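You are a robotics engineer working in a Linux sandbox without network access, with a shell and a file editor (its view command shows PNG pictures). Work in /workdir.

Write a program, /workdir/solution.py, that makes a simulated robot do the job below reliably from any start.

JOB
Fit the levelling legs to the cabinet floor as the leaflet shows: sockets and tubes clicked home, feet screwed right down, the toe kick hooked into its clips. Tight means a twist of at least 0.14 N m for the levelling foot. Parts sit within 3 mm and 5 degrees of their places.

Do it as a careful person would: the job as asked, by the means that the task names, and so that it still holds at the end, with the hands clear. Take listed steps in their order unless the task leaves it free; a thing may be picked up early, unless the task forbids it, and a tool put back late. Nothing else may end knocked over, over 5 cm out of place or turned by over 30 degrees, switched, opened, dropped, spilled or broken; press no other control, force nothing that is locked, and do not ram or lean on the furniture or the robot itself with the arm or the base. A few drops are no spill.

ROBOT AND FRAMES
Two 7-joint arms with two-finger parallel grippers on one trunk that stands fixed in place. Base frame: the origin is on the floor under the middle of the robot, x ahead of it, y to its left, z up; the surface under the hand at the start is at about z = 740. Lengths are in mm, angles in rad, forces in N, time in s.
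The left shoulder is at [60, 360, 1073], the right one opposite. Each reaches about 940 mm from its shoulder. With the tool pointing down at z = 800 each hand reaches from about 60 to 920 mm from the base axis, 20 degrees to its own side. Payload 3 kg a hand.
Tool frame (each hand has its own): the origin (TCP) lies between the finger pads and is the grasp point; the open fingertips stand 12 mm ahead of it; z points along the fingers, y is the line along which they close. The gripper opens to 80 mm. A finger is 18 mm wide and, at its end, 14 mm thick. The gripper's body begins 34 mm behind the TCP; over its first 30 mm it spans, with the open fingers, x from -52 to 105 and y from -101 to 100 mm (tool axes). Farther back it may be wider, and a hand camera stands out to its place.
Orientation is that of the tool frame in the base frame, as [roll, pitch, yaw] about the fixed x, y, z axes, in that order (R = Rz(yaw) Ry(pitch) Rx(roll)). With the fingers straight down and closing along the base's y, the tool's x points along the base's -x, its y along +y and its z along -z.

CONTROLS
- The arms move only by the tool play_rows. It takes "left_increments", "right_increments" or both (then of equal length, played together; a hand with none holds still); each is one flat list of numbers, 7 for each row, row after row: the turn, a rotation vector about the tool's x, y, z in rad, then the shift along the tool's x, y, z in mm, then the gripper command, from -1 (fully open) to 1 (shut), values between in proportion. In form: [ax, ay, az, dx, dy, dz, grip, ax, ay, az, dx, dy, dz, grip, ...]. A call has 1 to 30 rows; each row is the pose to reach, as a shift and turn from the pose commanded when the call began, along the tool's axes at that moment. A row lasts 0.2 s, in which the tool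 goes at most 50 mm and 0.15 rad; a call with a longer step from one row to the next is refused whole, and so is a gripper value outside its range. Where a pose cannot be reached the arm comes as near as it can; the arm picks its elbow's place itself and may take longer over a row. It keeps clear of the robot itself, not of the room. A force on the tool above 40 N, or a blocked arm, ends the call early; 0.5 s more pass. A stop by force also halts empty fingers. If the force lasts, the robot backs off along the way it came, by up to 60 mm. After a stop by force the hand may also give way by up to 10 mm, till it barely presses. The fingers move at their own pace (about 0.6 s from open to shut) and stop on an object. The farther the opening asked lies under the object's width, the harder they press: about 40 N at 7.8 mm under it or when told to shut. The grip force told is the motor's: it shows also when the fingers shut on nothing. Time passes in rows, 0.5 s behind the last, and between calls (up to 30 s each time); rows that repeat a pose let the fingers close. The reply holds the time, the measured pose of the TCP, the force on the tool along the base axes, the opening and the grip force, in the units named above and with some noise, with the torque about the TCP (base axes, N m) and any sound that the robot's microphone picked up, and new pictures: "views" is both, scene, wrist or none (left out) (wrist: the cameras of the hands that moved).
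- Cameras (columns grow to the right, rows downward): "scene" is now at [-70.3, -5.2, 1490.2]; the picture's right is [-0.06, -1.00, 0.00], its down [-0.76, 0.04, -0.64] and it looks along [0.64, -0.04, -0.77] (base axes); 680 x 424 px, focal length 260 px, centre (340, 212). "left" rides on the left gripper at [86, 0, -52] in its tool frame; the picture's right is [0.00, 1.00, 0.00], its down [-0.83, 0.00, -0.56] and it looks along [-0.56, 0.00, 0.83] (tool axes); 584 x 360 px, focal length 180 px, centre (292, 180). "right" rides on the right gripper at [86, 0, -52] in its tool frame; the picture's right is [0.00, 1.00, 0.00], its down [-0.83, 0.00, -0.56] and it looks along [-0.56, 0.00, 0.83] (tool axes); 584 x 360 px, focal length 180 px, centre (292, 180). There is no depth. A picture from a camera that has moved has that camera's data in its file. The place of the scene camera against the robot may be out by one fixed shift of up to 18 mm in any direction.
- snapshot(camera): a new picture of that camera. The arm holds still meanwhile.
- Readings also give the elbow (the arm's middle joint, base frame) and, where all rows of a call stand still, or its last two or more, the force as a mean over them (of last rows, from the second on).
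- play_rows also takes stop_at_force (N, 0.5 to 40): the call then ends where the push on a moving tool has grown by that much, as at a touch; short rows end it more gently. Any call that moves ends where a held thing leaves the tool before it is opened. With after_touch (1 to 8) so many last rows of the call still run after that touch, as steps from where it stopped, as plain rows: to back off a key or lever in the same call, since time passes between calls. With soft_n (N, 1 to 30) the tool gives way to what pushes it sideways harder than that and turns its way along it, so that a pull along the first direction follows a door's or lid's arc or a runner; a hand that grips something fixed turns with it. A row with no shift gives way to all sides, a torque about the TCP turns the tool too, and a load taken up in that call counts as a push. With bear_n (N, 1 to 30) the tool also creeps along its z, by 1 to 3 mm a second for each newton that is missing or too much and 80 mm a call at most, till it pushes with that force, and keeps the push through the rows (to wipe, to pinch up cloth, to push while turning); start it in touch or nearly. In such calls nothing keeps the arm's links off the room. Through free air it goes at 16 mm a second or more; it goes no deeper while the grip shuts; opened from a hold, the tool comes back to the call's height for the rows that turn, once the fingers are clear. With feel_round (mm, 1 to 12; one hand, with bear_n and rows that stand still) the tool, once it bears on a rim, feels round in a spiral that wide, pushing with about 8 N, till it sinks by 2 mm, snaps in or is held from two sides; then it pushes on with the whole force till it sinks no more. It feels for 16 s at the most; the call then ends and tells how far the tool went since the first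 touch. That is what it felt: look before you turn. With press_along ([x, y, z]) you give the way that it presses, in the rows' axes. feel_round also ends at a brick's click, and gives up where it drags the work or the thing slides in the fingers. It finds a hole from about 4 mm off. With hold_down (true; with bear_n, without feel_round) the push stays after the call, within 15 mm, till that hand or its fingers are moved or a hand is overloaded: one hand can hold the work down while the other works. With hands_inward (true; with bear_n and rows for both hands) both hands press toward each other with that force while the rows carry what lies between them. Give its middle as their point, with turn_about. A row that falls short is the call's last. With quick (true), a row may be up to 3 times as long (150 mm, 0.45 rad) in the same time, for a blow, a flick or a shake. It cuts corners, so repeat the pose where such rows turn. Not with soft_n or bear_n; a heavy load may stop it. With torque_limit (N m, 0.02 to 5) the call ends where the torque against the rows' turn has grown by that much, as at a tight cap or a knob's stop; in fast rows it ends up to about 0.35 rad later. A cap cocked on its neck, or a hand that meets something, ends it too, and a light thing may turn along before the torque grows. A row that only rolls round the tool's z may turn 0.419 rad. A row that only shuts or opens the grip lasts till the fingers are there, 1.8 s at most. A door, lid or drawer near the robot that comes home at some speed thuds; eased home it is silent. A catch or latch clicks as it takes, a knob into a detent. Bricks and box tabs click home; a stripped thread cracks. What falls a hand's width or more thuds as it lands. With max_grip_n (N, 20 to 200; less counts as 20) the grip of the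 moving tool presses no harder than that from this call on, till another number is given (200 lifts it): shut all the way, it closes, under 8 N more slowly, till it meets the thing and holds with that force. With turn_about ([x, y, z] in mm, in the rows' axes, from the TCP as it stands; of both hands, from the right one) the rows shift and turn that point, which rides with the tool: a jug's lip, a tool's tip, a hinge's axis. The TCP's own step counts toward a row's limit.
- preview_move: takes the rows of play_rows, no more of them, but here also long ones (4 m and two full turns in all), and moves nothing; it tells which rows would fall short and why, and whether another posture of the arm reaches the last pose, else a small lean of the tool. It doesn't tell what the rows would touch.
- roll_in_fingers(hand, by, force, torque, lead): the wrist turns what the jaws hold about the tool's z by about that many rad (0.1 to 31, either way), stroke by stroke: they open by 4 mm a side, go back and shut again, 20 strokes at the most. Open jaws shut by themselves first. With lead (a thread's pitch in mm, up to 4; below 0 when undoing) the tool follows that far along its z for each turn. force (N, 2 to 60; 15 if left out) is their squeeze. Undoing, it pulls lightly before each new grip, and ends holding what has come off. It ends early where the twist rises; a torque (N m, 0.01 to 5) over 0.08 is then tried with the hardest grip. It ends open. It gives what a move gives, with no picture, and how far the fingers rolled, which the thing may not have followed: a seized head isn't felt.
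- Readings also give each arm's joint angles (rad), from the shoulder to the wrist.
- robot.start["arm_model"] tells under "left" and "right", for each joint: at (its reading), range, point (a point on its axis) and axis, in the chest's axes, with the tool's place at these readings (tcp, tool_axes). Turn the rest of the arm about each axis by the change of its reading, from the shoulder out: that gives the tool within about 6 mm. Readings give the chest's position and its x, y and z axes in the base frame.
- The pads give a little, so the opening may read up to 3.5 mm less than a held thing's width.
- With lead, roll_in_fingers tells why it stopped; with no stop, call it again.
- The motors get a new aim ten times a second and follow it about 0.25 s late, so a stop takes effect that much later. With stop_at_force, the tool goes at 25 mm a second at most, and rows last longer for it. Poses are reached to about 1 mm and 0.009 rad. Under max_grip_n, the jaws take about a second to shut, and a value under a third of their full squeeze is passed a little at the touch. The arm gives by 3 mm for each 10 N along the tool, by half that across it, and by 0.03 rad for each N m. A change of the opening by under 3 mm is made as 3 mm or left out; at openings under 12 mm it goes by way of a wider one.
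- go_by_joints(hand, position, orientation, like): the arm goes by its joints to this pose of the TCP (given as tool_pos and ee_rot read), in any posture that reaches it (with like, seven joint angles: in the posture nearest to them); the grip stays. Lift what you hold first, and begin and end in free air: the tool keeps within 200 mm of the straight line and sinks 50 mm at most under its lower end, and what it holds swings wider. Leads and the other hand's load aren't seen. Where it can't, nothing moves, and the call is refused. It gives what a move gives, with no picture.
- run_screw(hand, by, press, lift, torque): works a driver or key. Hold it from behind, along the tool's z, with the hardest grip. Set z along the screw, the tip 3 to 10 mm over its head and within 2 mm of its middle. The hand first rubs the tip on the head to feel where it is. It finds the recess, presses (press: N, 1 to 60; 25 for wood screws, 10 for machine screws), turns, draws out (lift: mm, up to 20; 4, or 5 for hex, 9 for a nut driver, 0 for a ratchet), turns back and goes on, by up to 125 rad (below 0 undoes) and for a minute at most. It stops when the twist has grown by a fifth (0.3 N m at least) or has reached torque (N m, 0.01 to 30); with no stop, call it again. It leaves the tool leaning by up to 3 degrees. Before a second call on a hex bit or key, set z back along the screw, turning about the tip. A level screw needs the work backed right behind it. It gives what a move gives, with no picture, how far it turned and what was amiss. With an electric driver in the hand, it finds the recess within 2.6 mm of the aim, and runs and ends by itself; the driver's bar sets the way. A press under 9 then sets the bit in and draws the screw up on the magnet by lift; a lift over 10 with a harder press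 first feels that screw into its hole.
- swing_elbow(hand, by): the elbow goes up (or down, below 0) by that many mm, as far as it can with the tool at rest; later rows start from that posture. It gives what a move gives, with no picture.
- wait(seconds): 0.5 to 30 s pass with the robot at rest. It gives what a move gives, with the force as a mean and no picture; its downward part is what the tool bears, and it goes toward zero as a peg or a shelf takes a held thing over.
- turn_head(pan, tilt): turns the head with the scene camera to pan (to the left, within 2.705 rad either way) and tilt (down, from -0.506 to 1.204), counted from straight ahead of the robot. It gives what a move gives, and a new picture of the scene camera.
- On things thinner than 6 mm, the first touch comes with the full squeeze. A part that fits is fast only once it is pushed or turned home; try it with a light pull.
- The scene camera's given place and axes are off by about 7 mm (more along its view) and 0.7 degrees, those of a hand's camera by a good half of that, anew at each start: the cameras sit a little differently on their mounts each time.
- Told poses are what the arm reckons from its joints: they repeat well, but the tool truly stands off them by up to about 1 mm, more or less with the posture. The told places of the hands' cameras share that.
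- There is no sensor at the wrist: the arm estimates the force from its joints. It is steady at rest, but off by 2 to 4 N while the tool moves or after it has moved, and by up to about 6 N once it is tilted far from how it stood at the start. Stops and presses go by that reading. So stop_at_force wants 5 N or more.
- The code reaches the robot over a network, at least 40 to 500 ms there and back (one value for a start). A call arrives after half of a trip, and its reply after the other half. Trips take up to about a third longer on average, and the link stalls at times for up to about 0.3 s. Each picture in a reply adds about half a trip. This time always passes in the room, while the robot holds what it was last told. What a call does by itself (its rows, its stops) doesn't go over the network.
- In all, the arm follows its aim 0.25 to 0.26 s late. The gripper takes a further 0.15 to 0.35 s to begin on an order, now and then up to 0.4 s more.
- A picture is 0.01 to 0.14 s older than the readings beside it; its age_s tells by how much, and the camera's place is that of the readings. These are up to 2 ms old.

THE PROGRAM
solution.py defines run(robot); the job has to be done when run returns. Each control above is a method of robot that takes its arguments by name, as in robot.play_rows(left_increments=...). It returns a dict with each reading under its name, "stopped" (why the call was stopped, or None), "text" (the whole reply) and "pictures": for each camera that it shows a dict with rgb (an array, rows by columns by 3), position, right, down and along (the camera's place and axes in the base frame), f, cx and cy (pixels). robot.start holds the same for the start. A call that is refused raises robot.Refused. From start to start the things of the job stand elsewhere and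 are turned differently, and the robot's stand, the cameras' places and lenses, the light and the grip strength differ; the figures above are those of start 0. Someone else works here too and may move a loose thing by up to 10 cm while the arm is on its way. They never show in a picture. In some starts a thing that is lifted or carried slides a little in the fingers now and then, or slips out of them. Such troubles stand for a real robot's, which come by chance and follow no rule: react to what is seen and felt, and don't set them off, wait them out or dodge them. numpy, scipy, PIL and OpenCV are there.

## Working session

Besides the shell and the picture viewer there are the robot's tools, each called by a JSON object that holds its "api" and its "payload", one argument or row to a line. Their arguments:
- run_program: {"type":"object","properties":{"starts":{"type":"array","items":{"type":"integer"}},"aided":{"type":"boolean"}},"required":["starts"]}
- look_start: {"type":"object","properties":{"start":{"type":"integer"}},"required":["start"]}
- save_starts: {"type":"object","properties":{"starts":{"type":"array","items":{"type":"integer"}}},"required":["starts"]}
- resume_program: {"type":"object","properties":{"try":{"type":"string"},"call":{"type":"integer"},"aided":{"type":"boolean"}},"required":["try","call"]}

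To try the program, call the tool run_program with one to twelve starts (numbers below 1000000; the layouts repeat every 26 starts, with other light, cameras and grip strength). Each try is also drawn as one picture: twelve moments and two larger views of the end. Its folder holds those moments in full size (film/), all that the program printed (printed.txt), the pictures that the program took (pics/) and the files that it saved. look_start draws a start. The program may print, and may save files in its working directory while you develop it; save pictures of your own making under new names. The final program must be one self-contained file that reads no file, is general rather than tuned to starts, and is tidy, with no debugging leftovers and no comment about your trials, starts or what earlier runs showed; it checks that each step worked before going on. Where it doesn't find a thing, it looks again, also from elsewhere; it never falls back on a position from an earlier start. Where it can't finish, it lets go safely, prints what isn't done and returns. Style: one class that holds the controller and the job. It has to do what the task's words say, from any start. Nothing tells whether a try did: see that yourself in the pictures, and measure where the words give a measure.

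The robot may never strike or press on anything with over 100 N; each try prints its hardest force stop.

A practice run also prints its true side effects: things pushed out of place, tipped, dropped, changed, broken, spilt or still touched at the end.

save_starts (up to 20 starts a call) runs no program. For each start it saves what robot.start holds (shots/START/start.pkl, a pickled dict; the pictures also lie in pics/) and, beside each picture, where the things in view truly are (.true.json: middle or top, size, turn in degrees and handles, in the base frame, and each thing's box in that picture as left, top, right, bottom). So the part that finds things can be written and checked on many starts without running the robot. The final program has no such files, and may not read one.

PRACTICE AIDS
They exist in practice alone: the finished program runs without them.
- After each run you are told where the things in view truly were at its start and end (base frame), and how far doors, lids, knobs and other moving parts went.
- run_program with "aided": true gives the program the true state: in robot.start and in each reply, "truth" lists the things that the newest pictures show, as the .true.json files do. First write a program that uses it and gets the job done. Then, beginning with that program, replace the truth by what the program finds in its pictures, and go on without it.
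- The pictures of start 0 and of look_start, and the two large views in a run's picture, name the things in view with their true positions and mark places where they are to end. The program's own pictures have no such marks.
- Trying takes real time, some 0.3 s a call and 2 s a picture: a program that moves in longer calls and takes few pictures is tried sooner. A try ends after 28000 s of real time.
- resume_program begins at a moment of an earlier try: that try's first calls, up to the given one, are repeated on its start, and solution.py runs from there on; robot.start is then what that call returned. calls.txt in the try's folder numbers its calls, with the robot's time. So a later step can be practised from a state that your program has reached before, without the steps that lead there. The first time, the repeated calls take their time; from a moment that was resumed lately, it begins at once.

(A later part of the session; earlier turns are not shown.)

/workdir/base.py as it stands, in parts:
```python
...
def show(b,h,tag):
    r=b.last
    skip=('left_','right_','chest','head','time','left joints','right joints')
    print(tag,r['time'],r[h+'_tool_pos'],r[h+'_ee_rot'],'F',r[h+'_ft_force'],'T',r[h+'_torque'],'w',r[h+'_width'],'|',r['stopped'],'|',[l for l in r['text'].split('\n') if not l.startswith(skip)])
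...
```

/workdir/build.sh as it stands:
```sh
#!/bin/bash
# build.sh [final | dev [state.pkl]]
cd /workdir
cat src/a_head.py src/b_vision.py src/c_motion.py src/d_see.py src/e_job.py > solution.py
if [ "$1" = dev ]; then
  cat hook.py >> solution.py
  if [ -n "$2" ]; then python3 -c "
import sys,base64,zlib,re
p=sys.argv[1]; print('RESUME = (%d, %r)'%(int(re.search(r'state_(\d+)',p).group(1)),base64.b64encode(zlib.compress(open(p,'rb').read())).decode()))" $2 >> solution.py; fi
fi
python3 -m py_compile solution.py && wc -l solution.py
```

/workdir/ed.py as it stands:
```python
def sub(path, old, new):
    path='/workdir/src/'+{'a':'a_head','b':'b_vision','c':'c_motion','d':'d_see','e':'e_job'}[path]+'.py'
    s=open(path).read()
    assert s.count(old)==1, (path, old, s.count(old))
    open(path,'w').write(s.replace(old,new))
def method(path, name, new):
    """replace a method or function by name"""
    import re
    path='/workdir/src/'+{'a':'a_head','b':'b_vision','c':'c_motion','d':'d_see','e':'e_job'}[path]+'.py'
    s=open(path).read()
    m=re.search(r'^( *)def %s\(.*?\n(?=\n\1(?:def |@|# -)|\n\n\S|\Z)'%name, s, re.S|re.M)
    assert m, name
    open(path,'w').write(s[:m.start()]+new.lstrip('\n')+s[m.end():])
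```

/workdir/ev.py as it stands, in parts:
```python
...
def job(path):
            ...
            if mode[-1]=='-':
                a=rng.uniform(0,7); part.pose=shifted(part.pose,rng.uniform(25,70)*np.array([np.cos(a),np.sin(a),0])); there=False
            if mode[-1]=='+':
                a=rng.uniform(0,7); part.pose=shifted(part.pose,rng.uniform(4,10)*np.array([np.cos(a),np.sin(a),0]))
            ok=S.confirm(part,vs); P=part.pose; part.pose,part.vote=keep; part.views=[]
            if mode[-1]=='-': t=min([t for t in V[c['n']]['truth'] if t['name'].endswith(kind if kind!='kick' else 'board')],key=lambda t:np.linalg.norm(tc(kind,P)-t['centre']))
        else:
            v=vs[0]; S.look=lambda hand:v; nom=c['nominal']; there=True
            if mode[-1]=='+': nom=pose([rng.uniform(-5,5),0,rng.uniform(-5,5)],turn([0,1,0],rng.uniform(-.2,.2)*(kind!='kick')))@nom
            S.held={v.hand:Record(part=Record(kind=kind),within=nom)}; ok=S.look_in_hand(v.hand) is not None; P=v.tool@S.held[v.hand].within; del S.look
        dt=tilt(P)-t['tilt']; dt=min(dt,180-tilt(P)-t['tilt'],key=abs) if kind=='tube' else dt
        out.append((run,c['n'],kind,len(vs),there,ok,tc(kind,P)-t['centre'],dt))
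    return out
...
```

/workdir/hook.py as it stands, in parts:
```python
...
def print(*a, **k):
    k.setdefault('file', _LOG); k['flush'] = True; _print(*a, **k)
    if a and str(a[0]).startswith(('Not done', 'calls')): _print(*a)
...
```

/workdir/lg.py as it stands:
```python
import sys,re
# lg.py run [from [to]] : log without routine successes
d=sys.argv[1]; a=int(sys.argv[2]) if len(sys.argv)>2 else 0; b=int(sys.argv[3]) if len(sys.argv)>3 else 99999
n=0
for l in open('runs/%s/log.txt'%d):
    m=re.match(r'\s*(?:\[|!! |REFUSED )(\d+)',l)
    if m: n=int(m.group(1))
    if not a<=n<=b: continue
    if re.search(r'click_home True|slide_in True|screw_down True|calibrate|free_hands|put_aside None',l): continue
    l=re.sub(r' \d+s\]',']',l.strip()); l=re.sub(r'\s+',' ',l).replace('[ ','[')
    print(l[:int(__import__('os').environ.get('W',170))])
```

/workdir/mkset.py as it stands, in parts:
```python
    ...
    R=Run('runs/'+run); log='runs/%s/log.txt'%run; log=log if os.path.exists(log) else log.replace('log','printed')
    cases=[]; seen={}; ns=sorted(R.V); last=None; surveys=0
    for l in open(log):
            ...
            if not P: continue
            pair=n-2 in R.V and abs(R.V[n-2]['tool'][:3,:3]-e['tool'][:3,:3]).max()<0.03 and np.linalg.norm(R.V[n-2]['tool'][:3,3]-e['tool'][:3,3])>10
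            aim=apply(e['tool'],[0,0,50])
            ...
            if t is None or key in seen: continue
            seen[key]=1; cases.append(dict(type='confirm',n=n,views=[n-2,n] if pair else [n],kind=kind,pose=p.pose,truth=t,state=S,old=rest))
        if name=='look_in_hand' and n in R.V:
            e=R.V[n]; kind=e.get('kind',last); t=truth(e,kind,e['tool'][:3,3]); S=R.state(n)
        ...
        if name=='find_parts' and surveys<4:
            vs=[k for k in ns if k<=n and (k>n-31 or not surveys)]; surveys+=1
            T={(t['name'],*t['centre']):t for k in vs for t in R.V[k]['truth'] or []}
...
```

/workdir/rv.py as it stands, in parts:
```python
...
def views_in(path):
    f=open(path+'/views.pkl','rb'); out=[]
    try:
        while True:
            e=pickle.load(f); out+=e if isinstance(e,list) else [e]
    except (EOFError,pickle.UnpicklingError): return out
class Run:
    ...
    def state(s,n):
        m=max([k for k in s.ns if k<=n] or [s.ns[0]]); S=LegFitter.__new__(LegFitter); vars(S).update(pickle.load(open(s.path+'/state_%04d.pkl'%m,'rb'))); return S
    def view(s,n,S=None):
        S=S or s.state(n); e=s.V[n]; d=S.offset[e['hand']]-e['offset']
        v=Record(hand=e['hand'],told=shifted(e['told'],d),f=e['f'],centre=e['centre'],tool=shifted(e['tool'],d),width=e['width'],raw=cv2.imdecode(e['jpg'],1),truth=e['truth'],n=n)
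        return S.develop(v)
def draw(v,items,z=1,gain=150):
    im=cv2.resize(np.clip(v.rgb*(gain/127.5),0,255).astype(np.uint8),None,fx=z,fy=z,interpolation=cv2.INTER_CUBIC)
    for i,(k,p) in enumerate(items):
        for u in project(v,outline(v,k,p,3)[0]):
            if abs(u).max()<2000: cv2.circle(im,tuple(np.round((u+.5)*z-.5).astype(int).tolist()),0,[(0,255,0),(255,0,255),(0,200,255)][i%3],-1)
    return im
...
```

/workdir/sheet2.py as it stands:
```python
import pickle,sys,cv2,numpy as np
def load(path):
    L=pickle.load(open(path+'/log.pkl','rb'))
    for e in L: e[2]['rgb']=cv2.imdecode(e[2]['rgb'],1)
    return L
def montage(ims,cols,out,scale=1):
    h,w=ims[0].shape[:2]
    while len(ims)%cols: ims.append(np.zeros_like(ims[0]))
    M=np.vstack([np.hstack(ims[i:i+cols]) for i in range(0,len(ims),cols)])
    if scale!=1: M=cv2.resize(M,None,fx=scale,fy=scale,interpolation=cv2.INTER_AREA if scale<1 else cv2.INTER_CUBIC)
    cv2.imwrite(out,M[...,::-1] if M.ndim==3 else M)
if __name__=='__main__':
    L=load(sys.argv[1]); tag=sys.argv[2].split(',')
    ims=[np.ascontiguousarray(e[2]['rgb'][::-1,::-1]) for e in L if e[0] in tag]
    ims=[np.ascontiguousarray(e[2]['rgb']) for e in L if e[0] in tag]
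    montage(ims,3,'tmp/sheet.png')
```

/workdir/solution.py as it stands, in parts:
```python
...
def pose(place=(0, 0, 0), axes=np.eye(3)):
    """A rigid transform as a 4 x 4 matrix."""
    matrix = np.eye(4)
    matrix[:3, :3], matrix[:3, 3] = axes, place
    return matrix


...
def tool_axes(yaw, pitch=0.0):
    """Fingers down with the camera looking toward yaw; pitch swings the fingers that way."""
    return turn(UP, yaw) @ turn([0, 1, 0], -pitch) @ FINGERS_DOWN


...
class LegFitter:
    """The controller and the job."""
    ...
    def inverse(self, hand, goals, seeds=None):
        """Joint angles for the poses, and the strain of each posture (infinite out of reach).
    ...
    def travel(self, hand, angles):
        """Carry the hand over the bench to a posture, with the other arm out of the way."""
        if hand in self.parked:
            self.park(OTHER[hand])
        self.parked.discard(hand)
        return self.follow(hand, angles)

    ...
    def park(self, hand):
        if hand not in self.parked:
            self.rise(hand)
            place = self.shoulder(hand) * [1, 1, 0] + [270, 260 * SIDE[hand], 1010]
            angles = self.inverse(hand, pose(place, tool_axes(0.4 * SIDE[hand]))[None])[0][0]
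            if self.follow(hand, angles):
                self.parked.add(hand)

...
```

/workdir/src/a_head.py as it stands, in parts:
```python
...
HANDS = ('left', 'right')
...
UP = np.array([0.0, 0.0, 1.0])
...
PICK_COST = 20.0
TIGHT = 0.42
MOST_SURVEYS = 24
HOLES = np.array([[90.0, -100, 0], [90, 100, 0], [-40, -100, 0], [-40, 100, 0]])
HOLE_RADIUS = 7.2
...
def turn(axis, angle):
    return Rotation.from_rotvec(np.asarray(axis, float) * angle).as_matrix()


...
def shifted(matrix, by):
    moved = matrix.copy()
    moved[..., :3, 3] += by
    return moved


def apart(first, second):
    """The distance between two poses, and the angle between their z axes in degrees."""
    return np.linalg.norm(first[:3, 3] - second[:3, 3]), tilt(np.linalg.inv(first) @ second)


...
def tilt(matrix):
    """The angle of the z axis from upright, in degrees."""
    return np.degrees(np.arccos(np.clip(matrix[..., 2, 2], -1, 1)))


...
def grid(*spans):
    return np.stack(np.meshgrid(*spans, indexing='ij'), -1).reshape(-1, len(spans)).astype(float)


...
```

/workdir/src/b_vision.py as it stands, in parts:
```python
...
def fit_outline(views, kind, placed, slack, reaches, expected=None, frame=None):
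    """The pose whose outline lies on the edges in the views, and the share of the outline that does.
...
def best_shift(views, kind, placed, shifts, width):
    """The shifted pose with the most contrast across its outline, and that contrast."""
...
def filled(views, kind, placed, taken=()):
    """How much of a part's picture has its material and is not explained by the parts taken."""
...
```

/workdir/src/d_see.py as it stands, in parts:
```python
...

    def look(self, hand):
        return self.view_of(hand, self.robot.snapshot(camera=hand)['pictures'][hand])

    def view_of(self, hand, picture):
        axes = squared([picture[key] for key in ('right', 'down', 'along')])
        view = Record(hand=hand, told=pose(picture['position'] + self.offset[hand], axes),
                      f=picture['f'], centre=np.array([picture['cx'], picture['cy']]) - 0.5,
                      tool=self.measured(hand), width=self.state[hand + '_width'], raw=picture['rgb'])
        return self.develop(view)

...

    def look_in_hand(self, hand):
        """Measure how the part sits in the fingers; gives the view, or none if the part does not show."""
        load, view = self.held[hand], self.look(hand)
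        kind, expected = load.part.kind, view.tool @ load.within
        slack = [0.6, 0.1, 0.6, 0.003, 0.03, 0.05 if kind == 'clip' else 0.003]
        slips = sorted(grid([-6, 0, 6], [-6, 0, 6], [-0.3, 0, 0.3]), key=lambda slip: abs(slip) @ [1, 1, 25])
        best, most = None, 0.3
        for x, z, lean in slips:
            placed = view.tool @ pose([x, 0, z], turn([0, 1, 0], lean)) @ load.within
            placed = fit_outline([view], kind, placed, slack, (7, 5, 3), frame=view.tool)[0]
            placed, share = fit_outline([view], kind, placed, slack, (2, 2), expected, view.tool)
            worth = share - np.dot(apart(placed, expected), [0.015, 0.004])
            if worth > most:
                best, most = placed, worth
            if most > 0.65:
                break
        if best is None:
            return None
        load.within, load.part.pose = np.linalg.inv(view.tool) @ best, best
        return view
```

View /workdir/runs/018_start16/film.png

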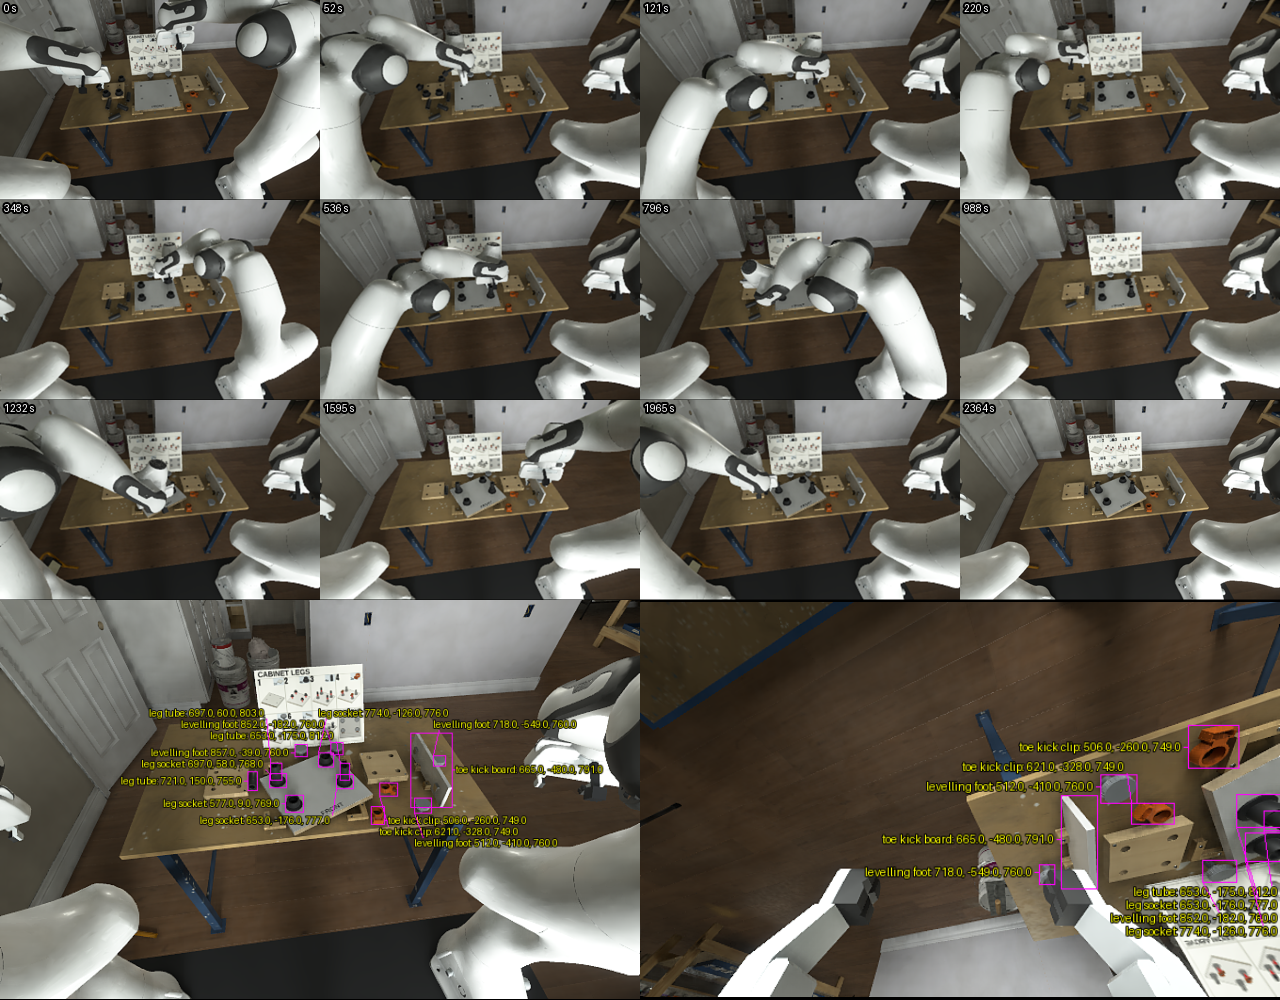

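```bash
cd /workdir && cat > t1.py <<'E'
from rv import *
ims=[]
for r,n in((16,281),(16,300),(17,259),(4,388),(4,218),(17,62),(21,295),(22,259)):
    R=Run('runs/018_start%d'%r); v=R.view(n); e=R.V[n]; P=v.tool@e['nominal']
    t=min([t for t in e['truth'] if t['name'].endswith(e['kind'])],key=lambda t:np.linalg.norm(P[:3,3]-t['centre'])); print(r,n,e['kind'],P[:3,3]-t['centre'],round(tilt(P)),t['tilt'],e['nominal'][:3,3],round(180-tilt(v.tool)))
    ims.append(draw(v,[(e['kind'],P)],2,gain=260)[150:720,330:840]); del R
cv2.imwrite('tmp/o.png',np.vstack([np.hstack(ims[i:i+4]) for i in range(0,len(ims),4)])[...,::-1])
E
python3 t1.py
```

```text
16 281 tube [1.25 0.58 1.4 ] 0 1 [0. 0. 4.] 60
16 300 tube [ 0.16  0.69 19.41] 0 0 [-0.  0. 24.] 0
17 259 tube [ 1.06 -0.82 20.02] 0 0 [-0.  0. 24.] 0
4 388 tube [ 1.52 -1.44 13.93] 0 0 [-0.  0. 24.] 0
4 218 tube [ 0.62  0.16 -0.19] 0 1 [-0.  0. 24.] 0
17 62 socket [ 0.35 -0.36 19.81] 0 2 [-0.  0. 11.] 0
21 295 tube [ 1.59 -1.   -0.26] 0 11 [ 6.5   0.78 11.26] 61
22 259 tube [-0.72  2.18  1.88] 0 16 [-0.2  -0.52 11.66] 61
```

View /workdir/tmp/o.png

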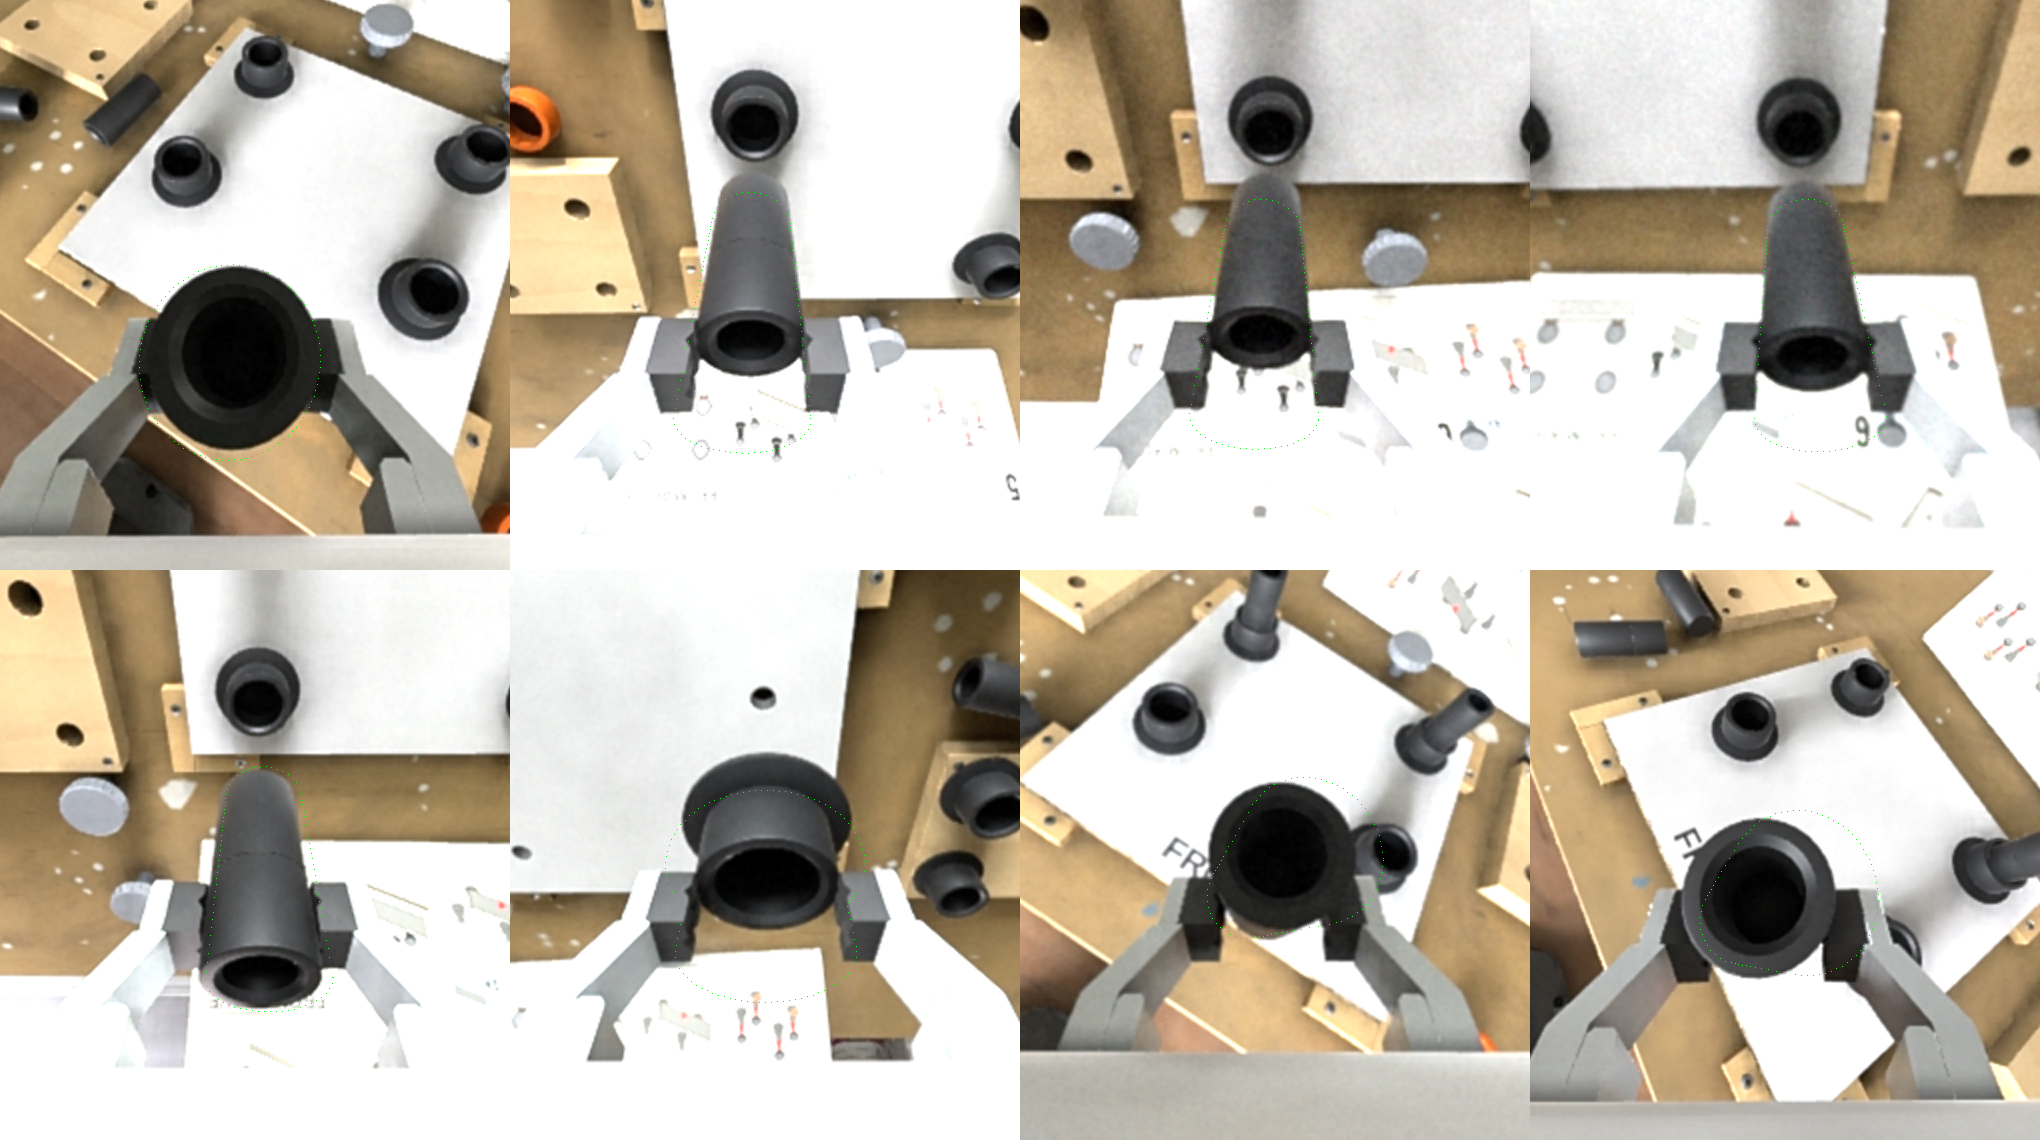

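```bash
cd /workdir && awk '$1>=462 && $1<=469' runs/018_start16/trace.txt | cut -c1-170; W=150 python3 lg.py 018_start23 525 545;  awk '$1>=536 && $1<=542' runs/018_start23/trace.txt | cut -c1-260; W=150 python3 lg.py 018_start22 245 290; awk '$1>=549 && $1<=555' runs/018_start24/trace.txt | cut -c1-170; cat > t1.py <<'E'
from rv import *
for r in (4,17):
    V=views_in('runs/018_start%d'%r)
    for h in HANDS:
        D=np.array([(np.linalg.inv(e['tool'])@e['told'])[:3,3] for e in V if e['hand']==h]); n=[e['n'] for e in V if e['hand']==h]; d=np.linalg.norm(D-np.median(D,0),axis=1)
        print(r,h,np.percentile(d,[50,75,90,100]),[(n[k],round(d[k],1)) for k in np.argsort(-d)[:5]])
E
python3 t1.py; sed -n 1,12p runs/018_start4/pics/*left.json 2>/dev/null | head -30; ls runs/018_start4/pics | head -5; du -sh runs/018_start4
```

```text
463 837s play_rows r {'stop_at_force': 12} 12x[ -0.9  -0.3 114.3   1. ] -> [532.0, -70.1, 784.6] F[0.6, 0.9, 0.5] w28.8 
464 838s play_rows r {'stop_at_force': 12} 1x[ 0.9 -0.3 -0.5  1. ] -> [531.4, -71.5, 785.9] F[0.5, -0.7, -2.4] w28.8 
465 839s play_rows r {'stop_at_force': 12} 1x[-0.4  0.6  0.8  1. ] -> [531.2, -70.2, 784.7] F[0.9, -0.6, -1.6] w28.8 
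466 840s play_rows r {'stop_at_force': 6} 11x[-0.1 -0.6 15.6  1. ] -> [531.7, -70.2, 783.8] F[1.5, -1.3, 1.2] w28.8 ["stopped in row 4 (right hand): the force on the tool
467 842s play_rows r  5x[ 0.   0.   0.  -0.1] -> [531.5, -70.9, 782.9] F[1.0, -0.8, -1.1] w45.9 
468 844s play_rows r  4x[  0.    0.  -45.   -0.1] -> [532.0, -70.5, 827.8] F[1.2, -0.4, -0.4] w45.9 
469 845s play_rows r  3x[  1.    0.1 -64.6  -0.1] -> [532.2, -70.1, 892.6] F[1.9, 1.2, -0.4] w45.9 ['heard: thud']
[525] plan left clip at[475. -349. 749.] t0 lean10 gap11 cost25 -> rest t0 lean9 at[629. -9.]
[530] confirm True clip t0 v0.0 err[-0.6 0.3 -0.4] dt0 dyaw-1
[539] look_in_hand moved[0.3 -0.1 0.7] 2.7deg w38.9 err[-0.4 1.9 -0.2] dt2 dyaw1
[540] reach False
[541] set_down False
[541] set_down LOST
[541] put_aside LOST
536 1008s play_rows l  4x[ -4.5  -0.  -24.6   1. ] -> [475.9, -348.8, 782.9] F[0.3, 0.1, -2.7] w38.9 
537 1009s play_rows l  5x[ -20.6   -0.2 -113.1    1. ] -> [475.8, -348.4, 897.3] F[-0.8, -0.1, -2.0] w38.9 
538 1012s go_by_joints l   -> [629.2, -1.2, 897.7] F[-0.4, -1.1, -0.6] w38.9 
540 1015s play_rows l {'stop_at_force': 12} 12x[ 11.9   0.1 112.4   1. ] -> [629.0, -5.8, 834.3] F[0.2, 0.1, -1.3] w27.4 ['stopped in row 7 (left hand): the held thing left the tool; the commanded pose is now the measured one']
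541 1017s play_rows l  3x[-12.6  -0.  -63.3   1. ] -> [628.7, -5.6, 898.8] F[1.0, 0.0, -2.7] w0.0 
542 1019s play_rows l  5x[ 0.  0.  0. -1.] -> [628.6, -5.8, 898.8] F[1.0, 0.1, -2.9] w79.9 
[245] plan left ROUGH tube at[554. 412. 753.] t90 lean29 gap10 cost25 -> rest t0 lean61 at[501. -11.]
[252] confirm True tube t90 v1.9 err[1.3 -0.1 -1.6] dt0
[259] look_in_hand None w29.1
[264] plan right tube at[501. -11. 793.] t0 lean0 gap12 cost3 -> fit
[272] confirm True tube t0 v1.9 err[1.4 -0.3 -0.9] dt0
[273] pick False
[273] plan right tube at[512. -19. 793.] t0 lean0 gap12 cost6 -> fit
[278] confirm True tube t0 v1.9 err[1.6 -0.3 -1.1] dt1
[285] look_in_hand moved[-2.1 0. -0.3] 3.6deg w29.4 err[0.3 0.6 -0.7] dt4
549 1262s play_rows l  4x[  8.4   0.  -23.5   1. ] -> [820.2, -0.1, 798.9] F[0.0, 1.0, -1.3] w47.5 
550 1264s play_rows l  5x[  39.3    0.2 -109.7    1. ] -> [819.5, 0.1, 915.6] F[-0.1, 1.1, -0.9] w47.5 
551 1268s play_rows l  15x[-35.5 -17.4 -13.8   1. ] -> [787.9, 26.8, 916.4] F[-0.2, -0.1, -0.9] w47.5 
552 1272s play_rows l  15x[ -4.5 -47.8 -15.4   1. ] -> [743.3, 50.2, 918.6] F[0.3, 1.7, 0.3] w47.5 
553 1276s play_rows l  15x[ 50.5 -25.1 -13.1   1. ] -> [692.2, 76.4, 919.2] F[0.8, -0.4, 0.1] w47.5 
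554 1279s play_rows l  15x[48.9 44.2 -7.6  1. ] -> [631.4, 104.1, 915.2] F[-0.6, -0.1, -1.0] w47.5 
4 left [0.52 1.2  1.93 2.34] [(197, np.float64(2.3)), (163, np.float64(2.3)), (181, np.float64(2.2)), (379, np.float64(2.1)), (381, np.float64(2.1))]
4 right [0.81 2.09 2.54 3.11] [(230, np.float64(3.1)), (228, np.float64(2.9)), (685, np.float64(2.9)), (683, np.float64(2.8)), (585, np.float64(2.8))]
17 left [0.56 0.79 1.11 1.6 ] [(190, np.float64(1.6)), (360, np.float64(1.5)), (356, np.float64(1.5)), (188, np.float64(1.4)), (494, np.float64(1.3))]
17 right [0.44 0.79 1.52 2.52] [(521, np.float64(2.5)), (778, np.float64(2.2)), (676, np.float64(2.2)), (785, np.float64(2.2)), (776, np.float64(2.1))]
{"position": [361.7, 503.6, 1057.2], "right": [-0.0038, 1.0, -0.0031], "down": [0.8273, 0.0049, 0.5618], "along": [0.5618, -0.0004, -0.8273], "f": 179.7, "cx": 292.0, "cy": 180.0, "age_s": 0.046}
{"position": [472.0, 39.4, 1043.8], "right": [-0.0004, 1.0, 0.0003], "down": [0.9206, 0.0002, 0.3907], "along": [0.3907, 0.0005, -0.9206], "f": 179.7, "cx": 292.0, "cy": 180.0, "age_s": 0.034}
{"position": [491.2, 119.4, 977.1], "right": [0.0009, 1.0, 0.0017], "down": [0.8783, -0.0016, 0.4781], "along": [0.4781, 0.001, -0.8783], "f": 179.7, "cx": 292.0, "cy": 180.0, "age_s": 0.04}
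{"position": [601.6, 174.0, 975.0], "right": [0.9859, 0.1675, 0.0004], "down": [0.1622, -0.9552, 0.2475], "along": [0.0418, -0.2439, -0.9689], "f": 179.7, "cx": 292.0, "cy": 180.0, "age_s": 0.023}
{"position": [586.1, 268.4, 956.1], "right": [0.9859, 0.167, -0.0015], "down": [0.1338, -0.7848, 0.6051], "along": [0.0999, -0.5968, -0.7961], "f": 179.7, "cx": 292.0, "cy": 180.0, "age_s": 0.027}
{"position": [587.4, 71.5, 972.0], "right": [-0.8909, 0.4542, 0.0015], "down": [0.4408, 0.8637, 0.2444], "along": [0.1097, 0.2184, -0.9697], "f": 179.7, "cx": 292.0, "cy": 180.0, "age_s": 0.023}
{"position": [547.9, -6.3, 964.0], "right": [-0.8928, 0.4504, -0.0038], "down": [0.3714, 0.741, 0.5595], "along": [0.2549, 0.4981, -0.8288], "f": 179.7, "cx": 292.0, "cy": 180.0, "age_s": 0.026}
{"position": [467.3, 287.4, 1001.1], "right": [-0.0005, 1.0, -0.0034], "down": [0.9696, 0.0013, 0.2445], "along": [0.2446, -0.0031, -0.9696], "f": 179.7, "cx": 292.0, "cy": 180.0, "age_s": 0.043}
{"position": [656.8, 287.3, 976.6], "right": [0.0005, 1.0, 0.0011], "down": [0.8786, -0.0011, 0.4776], "along": [0.4776, 0.0006, -0.8786], "f": 179.7, "cx": 292.0, "cy": 180.0, "age_s": 0.023}
{"position": [656.7, 536.5, 976.7], "right": [0.0009, 1.0, 0.0011], "down": [0.8786, -0.0013, 0.4776], "along": [0.4776, 0.0004, -0.8786], "f": 179.7, "cx": 292.0, "cy": 180.0, "age_s": 0.022}
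{"position": [467.1, 537.6, 1000.1], "right": [-0.0005, 1.0, -0.0023], "down": [0.9688, 0.0011, 0.2481], "along": [0.2481, -0.0021, -0.9688], "f": 179.7, "cx": 292.0, "cy": 180.0, "age_s": 0.032}
{"position": [555.2, 432.9, 944.1], "right": [0.0011, 1.0, 0.0004], "down": [0.8266, -0.0012, 0.5628], "along": [0.5628, -0.0003, -0.8266], "f": 179.7, "cx": 292.0, "cy": 180.0, "age_s": 0.015}000_left.json
000_left.png
000_right.json
000_right.png
000_scene.json
81M	runs/018_start4
```

```bash
cd /workdir && ./build.sh final >/dev/null && cat >> solution.py <<'E'


def run(robot):
    S = LegFitter(robot)
    for h in HANDS: S.park(h)
    for k, (p, yaw) in enumerate((([600, -100, 950], 0), ([750, -300, 920], 1.0), ([480, 50, 930], -0.5))):
        S.travel('right', S.inverse('right', pose(p, tool_axes(yaw))[None])[0][0])
        print('go', S.state['time'], S.state['right_tool_pos'])
        for i in range(4):
            r = robot.snapshot(camera='right')
            print('   ', r.get('time'), r.get('right_tool_pos'), r['pictures']['right']['position'], r['pictures']['right'].get('age_s'))
    print(list(r), r['text'][:200])
E
```

```text
(no output)
```

{"api": "run_program", "payload": {
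  "starts": [4],
  "aided": true
}}

```text
start 4: the program ran to its end; ended at 11 s after 16 calls; force stops 0; side effects: none; picture: runs/019_start4/film.png
truly, at the start (base frame, mm): toe kick clip middle [524.0, -121.0, 749.0], turned -43.0 degrees; toe kick clip middle [446.0, -194.0, 749.0], turned -172.0 degrees; toe kick board middle [615.0, -330.0, 791.0], turned 0.0 degrees; leg socket middle [641.0, 434.0, 766.0], turned -90.0 degrees; leg tube middle [471.0, 360.0, 755.0], turned 72.0 degrees; levelling foot middle [569.0, -232.0, 760.0], turned 134.0 degrees; leg socket middle [588.0, 299.0, 761.0], turned 97.0 degrees; leg tube middle [489.0, 503.0, 755.0], turned 168.0 degrees; levelling foot middle [544.0, -420.0, 760.0], turned -170.0 degrees; leg socket middle [729.0, 434.0, 766.0], turned -90.0 degrees; leg tube middle [506.0, 280.0, 755.0], turned -17.0 degrees; levelling foot middle [788.0, -140.0, 760.0], turned -59.0 degrees; leg socket middle [734.0, 292.0, 761.0], turned 173.0 degrees; leg tube middle [556.0, 407.0, 755.0], turned -102.0 degrees; levelling foot middle [907.0, -129.0, 760.0], turned -134.0 degrees; cabinet floor panel middle [610.0, 90.0, 749.0], turned -90.0 degrees
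truly, at the end (base frame, mm): toe kick clip middle [524.0, -121.0, 749.0], turned -43.0 degrees; toe kick clip middle [446.0, -194.0, 749.0], turned -172.0 degrees; toe kick board middle [615.0, -330.0, 791.0], turned 0.0 degrees; leg socket middle [641.0, 434.0, 766.0], turned -90.0 degrees; leg tube middle [471.0, 360.0, 755.0], turned 72.0 degrees; levelling foot middle [569.0, -232.0, 760.0], turned 134.0 degrees; leg socket middle [588.0, 299.0, 761.0], turned 97.0 degrees; leg tube middle [489.0, 503.0, 755.0], turned 168.0 degrees; levelling foot middle [544.0, -420.0, 760.0], turned -170.0 degrees; leg socket middle [729.0, 434.0, 766.0], turned -90.0 degrees; leg tube middle [506.0, 280.0, 755.0], turned -17.0 degrees; levelling foot middle [788.0, -140.0, 760.0], turned -59.0 degrees; leg socket middle [734.0, 292.0, 761.0], turned 173.0 degrees; leg tube middle [556.0, 407.0, 755.0], turned -102.0 degrees; levelling foot middle [907.0, -129.0, 760.0], turned -134.0 degrees; cabinet floor panel middle [610.0, 90.0, 749.0], turned -90.0 degrees
go 3.2 [600.1, -100.6, 950.3]
    None None [ 514.3 -102.1 1001.3] 0.022
    None None [ 514.5 -101.3 1001.7] 0.038
    None None [ 514.4 -101.2 1001.6] 0.045
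    None None [ 514.3 -101.2 1001.5] 0.042
go 6.5 [750.4, -300.0, 919.9]
    None None [ 704.  -373.9  971.5] 0.018
    None None [ 704.  -373.7  971.6] 0.045
    None None [ 703.9 -373.6  971.6] 0.028
    None None [ 703.9 -373.6  971.6] 0.035
go 10.8 [480.2, 49.9, 930.5]
    None None [404.6  89.8 981.4] 0.048
    None None [404.7  89.7 981.3] 0.031
    None None [404.8  89.7 981.3] 0.025
    None None [404.8  89.7 981.3] 0.041
['stopped', 'text', 'taken', 'truth', 'pictures'] taken
```

```bash
cd /workdir && python3 - <<'E'
from ed import *
method('d','look','''
    def look(self, hand):
        """A view from the hand's camera, once the arm has settled."""
        self.state = self.robot.wait(seconds=0.5)
        return self.view_of(hand, self.robot.snapshot(camera=hand)['pictures'][hand])
''')
method('d','look_in_hand','''
    def look_in_hand(self, hand):
        """Measure how the part sits in the fingers; gives the view, or none if the part does not show."""
        load, view = self.held[hand], self.look(hand)
        kind, expected = load.part.kind, view.tool @ load.within
        slack = [0.6, 0.1, 0.6, 0.003, 0.03, 0.05 if kind == 'clip' else 0.003]
        slides = grid(range(-20, 21, 2), [0], range(-8, 29, 2)) @ view.tool[:3, :3].T
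        leant = [view.tool @ pose(axes=turn([0, 1, 0], lean)) @ load.within for lean in np.arange(-3, 4) * 0.15]
        best, most = None, H1
        for start in [expected] + [best_shift([view], kind, placed, slides, H2)[0] for placed in leant]:
            placed = fit_outline([view], kind, start, slack, (7, 5, 3), frame=view.tool)[0]
            near = apart(placed, expected)[0] < 6
            placed, share = fit_outline([view], kind, placed, slack, (2, 2), expected if near else placed, view.tool)
            worth = share + H3 * filled([view], kind, placed) - np.dot(apart(placed, expected), [H4, H5])
            if worth > most:
                best, most = placed, worth
        if best is None:
            return None
        load.within, load.part.pose = np.linalg.inv(view.tool) @ best, best
        return view
''')
sub('a','TIGHT = 0.42\n','TIGHT = 0.42\nH1, H2, H3, H4, H5 = 0.55, 1.5, 0.5, 0.004, 0.004\n')
s=open('mkset.py').read()
s=s.replace("    cases=[]; seen={}","""    for h in HANDS:
        E=[e for e in R.V.values() if e['hand']==h]; D=np.array([np.linalg.inv(e['tool'])@e['told'] for e in E]); C=pose(np.median(D[:,:3,3],0),Rotation.from_matrix(D[:,:3,:3]).mean().as_matrix())
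        for e in E: e['tool']=e['told']@np.linalg.inv(C)
    cases=[]; seen={}""")
s=s.replace("pair=n-2 in R.V and abs(R.V[n-2]['tool'][:3,:3]-e['tool'][:3,:3]).max()<0.03 and np.linalg.norm(R.V[n-2]['tool'][:3,3]-e['tool'][:3,3])>10","q=n-2 if n-2 in R.V else n-3; pair=q in R.V and abs(R.V[q]['tool'][:3,:3]-e['tool'][:3,:3]).max()<0.03 and np.linalg.norm(R.V[q]['tool'][:3,3]-e['tool'][:3,3])>10")
s=s.replace("views=[n-2,n] if pair","views=[q,n] if pair").replace("(k>n-31 or not surveys)","(k>n-(31 if run<'019' else 44) or not surveys)")
s=s.replace("        if name=='look_in_hand' and n in R.V:","        if '016'<run<'019' and run.endswith('t16') and n>600: break\n        if name=='look_in_hand' and n in R.V:")
open('mkset.py','w').write(s)
s=open('ev.py').read()
s=s.replace("            if mode[-1]=='+': nom=pose(","            if mode[-1]=='-': nom=shifted(nom,v.tool[:3,:3].T@UP*rng.uniform(5,22))\n            if mode[-1]=='+': nom=pose(")
open('ev.py','w').write(s)
E
mkdir -p tmp/oldset; mv tmp/set/013* tmp/set/017* tmp/oldset/; (python3 mkset.py 018_start{3,4,15,16,17,18} &  python3 mkset.py 018_start{19,20,21,22,23,24}; wait) ; ONLY=018 python3 ev.py hand;  ONLY=018 python3 ev.py hand-
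```

```text
018_start3 [26, 24, 1] 95
018_start4 [26, 25, 3] 124
018_start15 [27, 25, 1] 97
018_start16 [24, 9, 4] 109
018_start17 [30, 28, 3] 133
018_start18 [28, 25, 1] 99
018_start19 [25, 22, 3] 120
018_start20 [27, 25, 2] 111
018_start21 [24, 22, 1] 89
018_start22 [23, 22, 2] 103
018_start23 [26, 24, 4] 138
018_start24 [32, 27, 4] 151
socket 1 n 65 rejected [] false [] rms 1.69 dt 2.2 big ['19:106 7/16', '19:197 8/5']
tube 1 n 114 rejected [] false [] rms 4.25 dt 4.5 big ['16:281 5/7', '16:462 5/1', '17:197 5/8', '17:239 10/16', '17:259 3/1', '17:313 4/3', '17:317 3/3', '19:266 6/9']
clip 1 n 26 rejected [] false [] rms 0.95 dt 0.7 big []
foot 1 n 62 rejected [] false [] rms 1.59 dt 1.1 big ['17:731 4/1', '4:592 5/1']
kick 1 n 11 rejected [] false [] rms 5.79 dt 2.8 big ['19:627 6/2', '22:573 11/6', '24:759 9/5', '4:692 11/4']
15s
socket 1 n 65 rejected [] false [] rms 5.93 dt 2.2 big ['17:62 9/5', '17:64 43/-2', '18:127 4/4', '19:106 3/1', '19:197 4/-1', '19:214 4/2', '20:161 12/8', '21:157 4/2']
tube 1 n 114 rejected [] false [] rms 5.15 dt 3.7 big ['16:300 13/3', '16:462 4/-3', '17:214 3/0', '17:286 39/-3', '17:313 5/-2', '17:317 1/4', '18:264 7/-6', '19:266 5/8']
clip 1 n 26 rejected [] false [] rms 1.52 dt 1.2 big ['15:440 4/-0']
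foot 1 n 62 rejected [] false [] rms 8.43 dt 5.1 big ['15:520 6/3', '15:566 5/7', '17:631 4/4', '17:676 4/1', '17:714 7/7', '17:731 6/2', '18:468 5/6', '18:485 4/1']
kick 1 n 11 rejected [] false [] rms 15.25 dt 7.5 big ['17:785 6/3', '19:627 3/0', '20:633 33/17', '21:547 8/2', '22:573 12/6', '23:739 16/4', '3:577 30/17', '4:692 6/0']
15s
```

```bash
cd /workdir && python3 show.py hand 19:106 19:197 16:281 16:462 17:197 17:239 19:266 17:731 4:592 19:627 22:573 4:692
```

```text
19:106 True prior [ 0.96  0.31 -2.3 ] now [ 6.01  0.35 -7.11] t 17 1 share 0.54 0.74 fill 0.98
19:197 True prior [ 2.81 -1.52 -0.45] now [-3.31 -5.01 -6.63] t 6 1 share 0.36 0.82 fill 0.97
16:281 True prior [1.84 1.36 1.82] now [ 5.75  3.53 -2.19] t 8 1 share 0.40 0.97 fill 0.97
16:462 True prior [ 0.1  -1.37 -1.76] now [ 5.84  2.24 -3.13] t 91 90 share 0.14 0.58 fill 0.88
17:197 True prior [0.13 0.19 0.52] now [ 2.72  4.54 -3.85] t 8 0 share 0.67 1.00 fill 0.96
17:239 True prior [ 0.77  0.56 -2.14] now [ 9.05  5.26 -2.63] t 17 1 share 0.65 0.95 fill 0.95
19:266 True prior [-0.82 -1.27  0.6 ] now [ 5.05  2.13 -4.28] t 10 1 share 0.07 0.85 fill 0.91
17:731 True prior [-0.02 -0.47 -0.95] now [ 4.57 -0.49 -4.66] t 1 0 share 0.62 0.83 fill 0.93
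4:592 True prior [-1.61 -0.93 -1.28] now [ 5.5  -1.   -4.05] t 2 1 share 0.26 0.76 fill 0.99
19:627 True prior [ 2.24 -2.27 -1.87] now [ 0.35 -2.46  4.25] t 2 0 share 0.13 0.76 fill 0.98
22:573 True prior [ 3.76  0.1  -1.91] now [1.72 0.09 9.69] t 6 0 share 0.51 0.85 fill 0.99
4:692 True prior [ 1.4  -3.37 -1.23] now [-0.12 -3.66  8.8 ] t 5 1 share 0.04 0.70 fill 0.98
```

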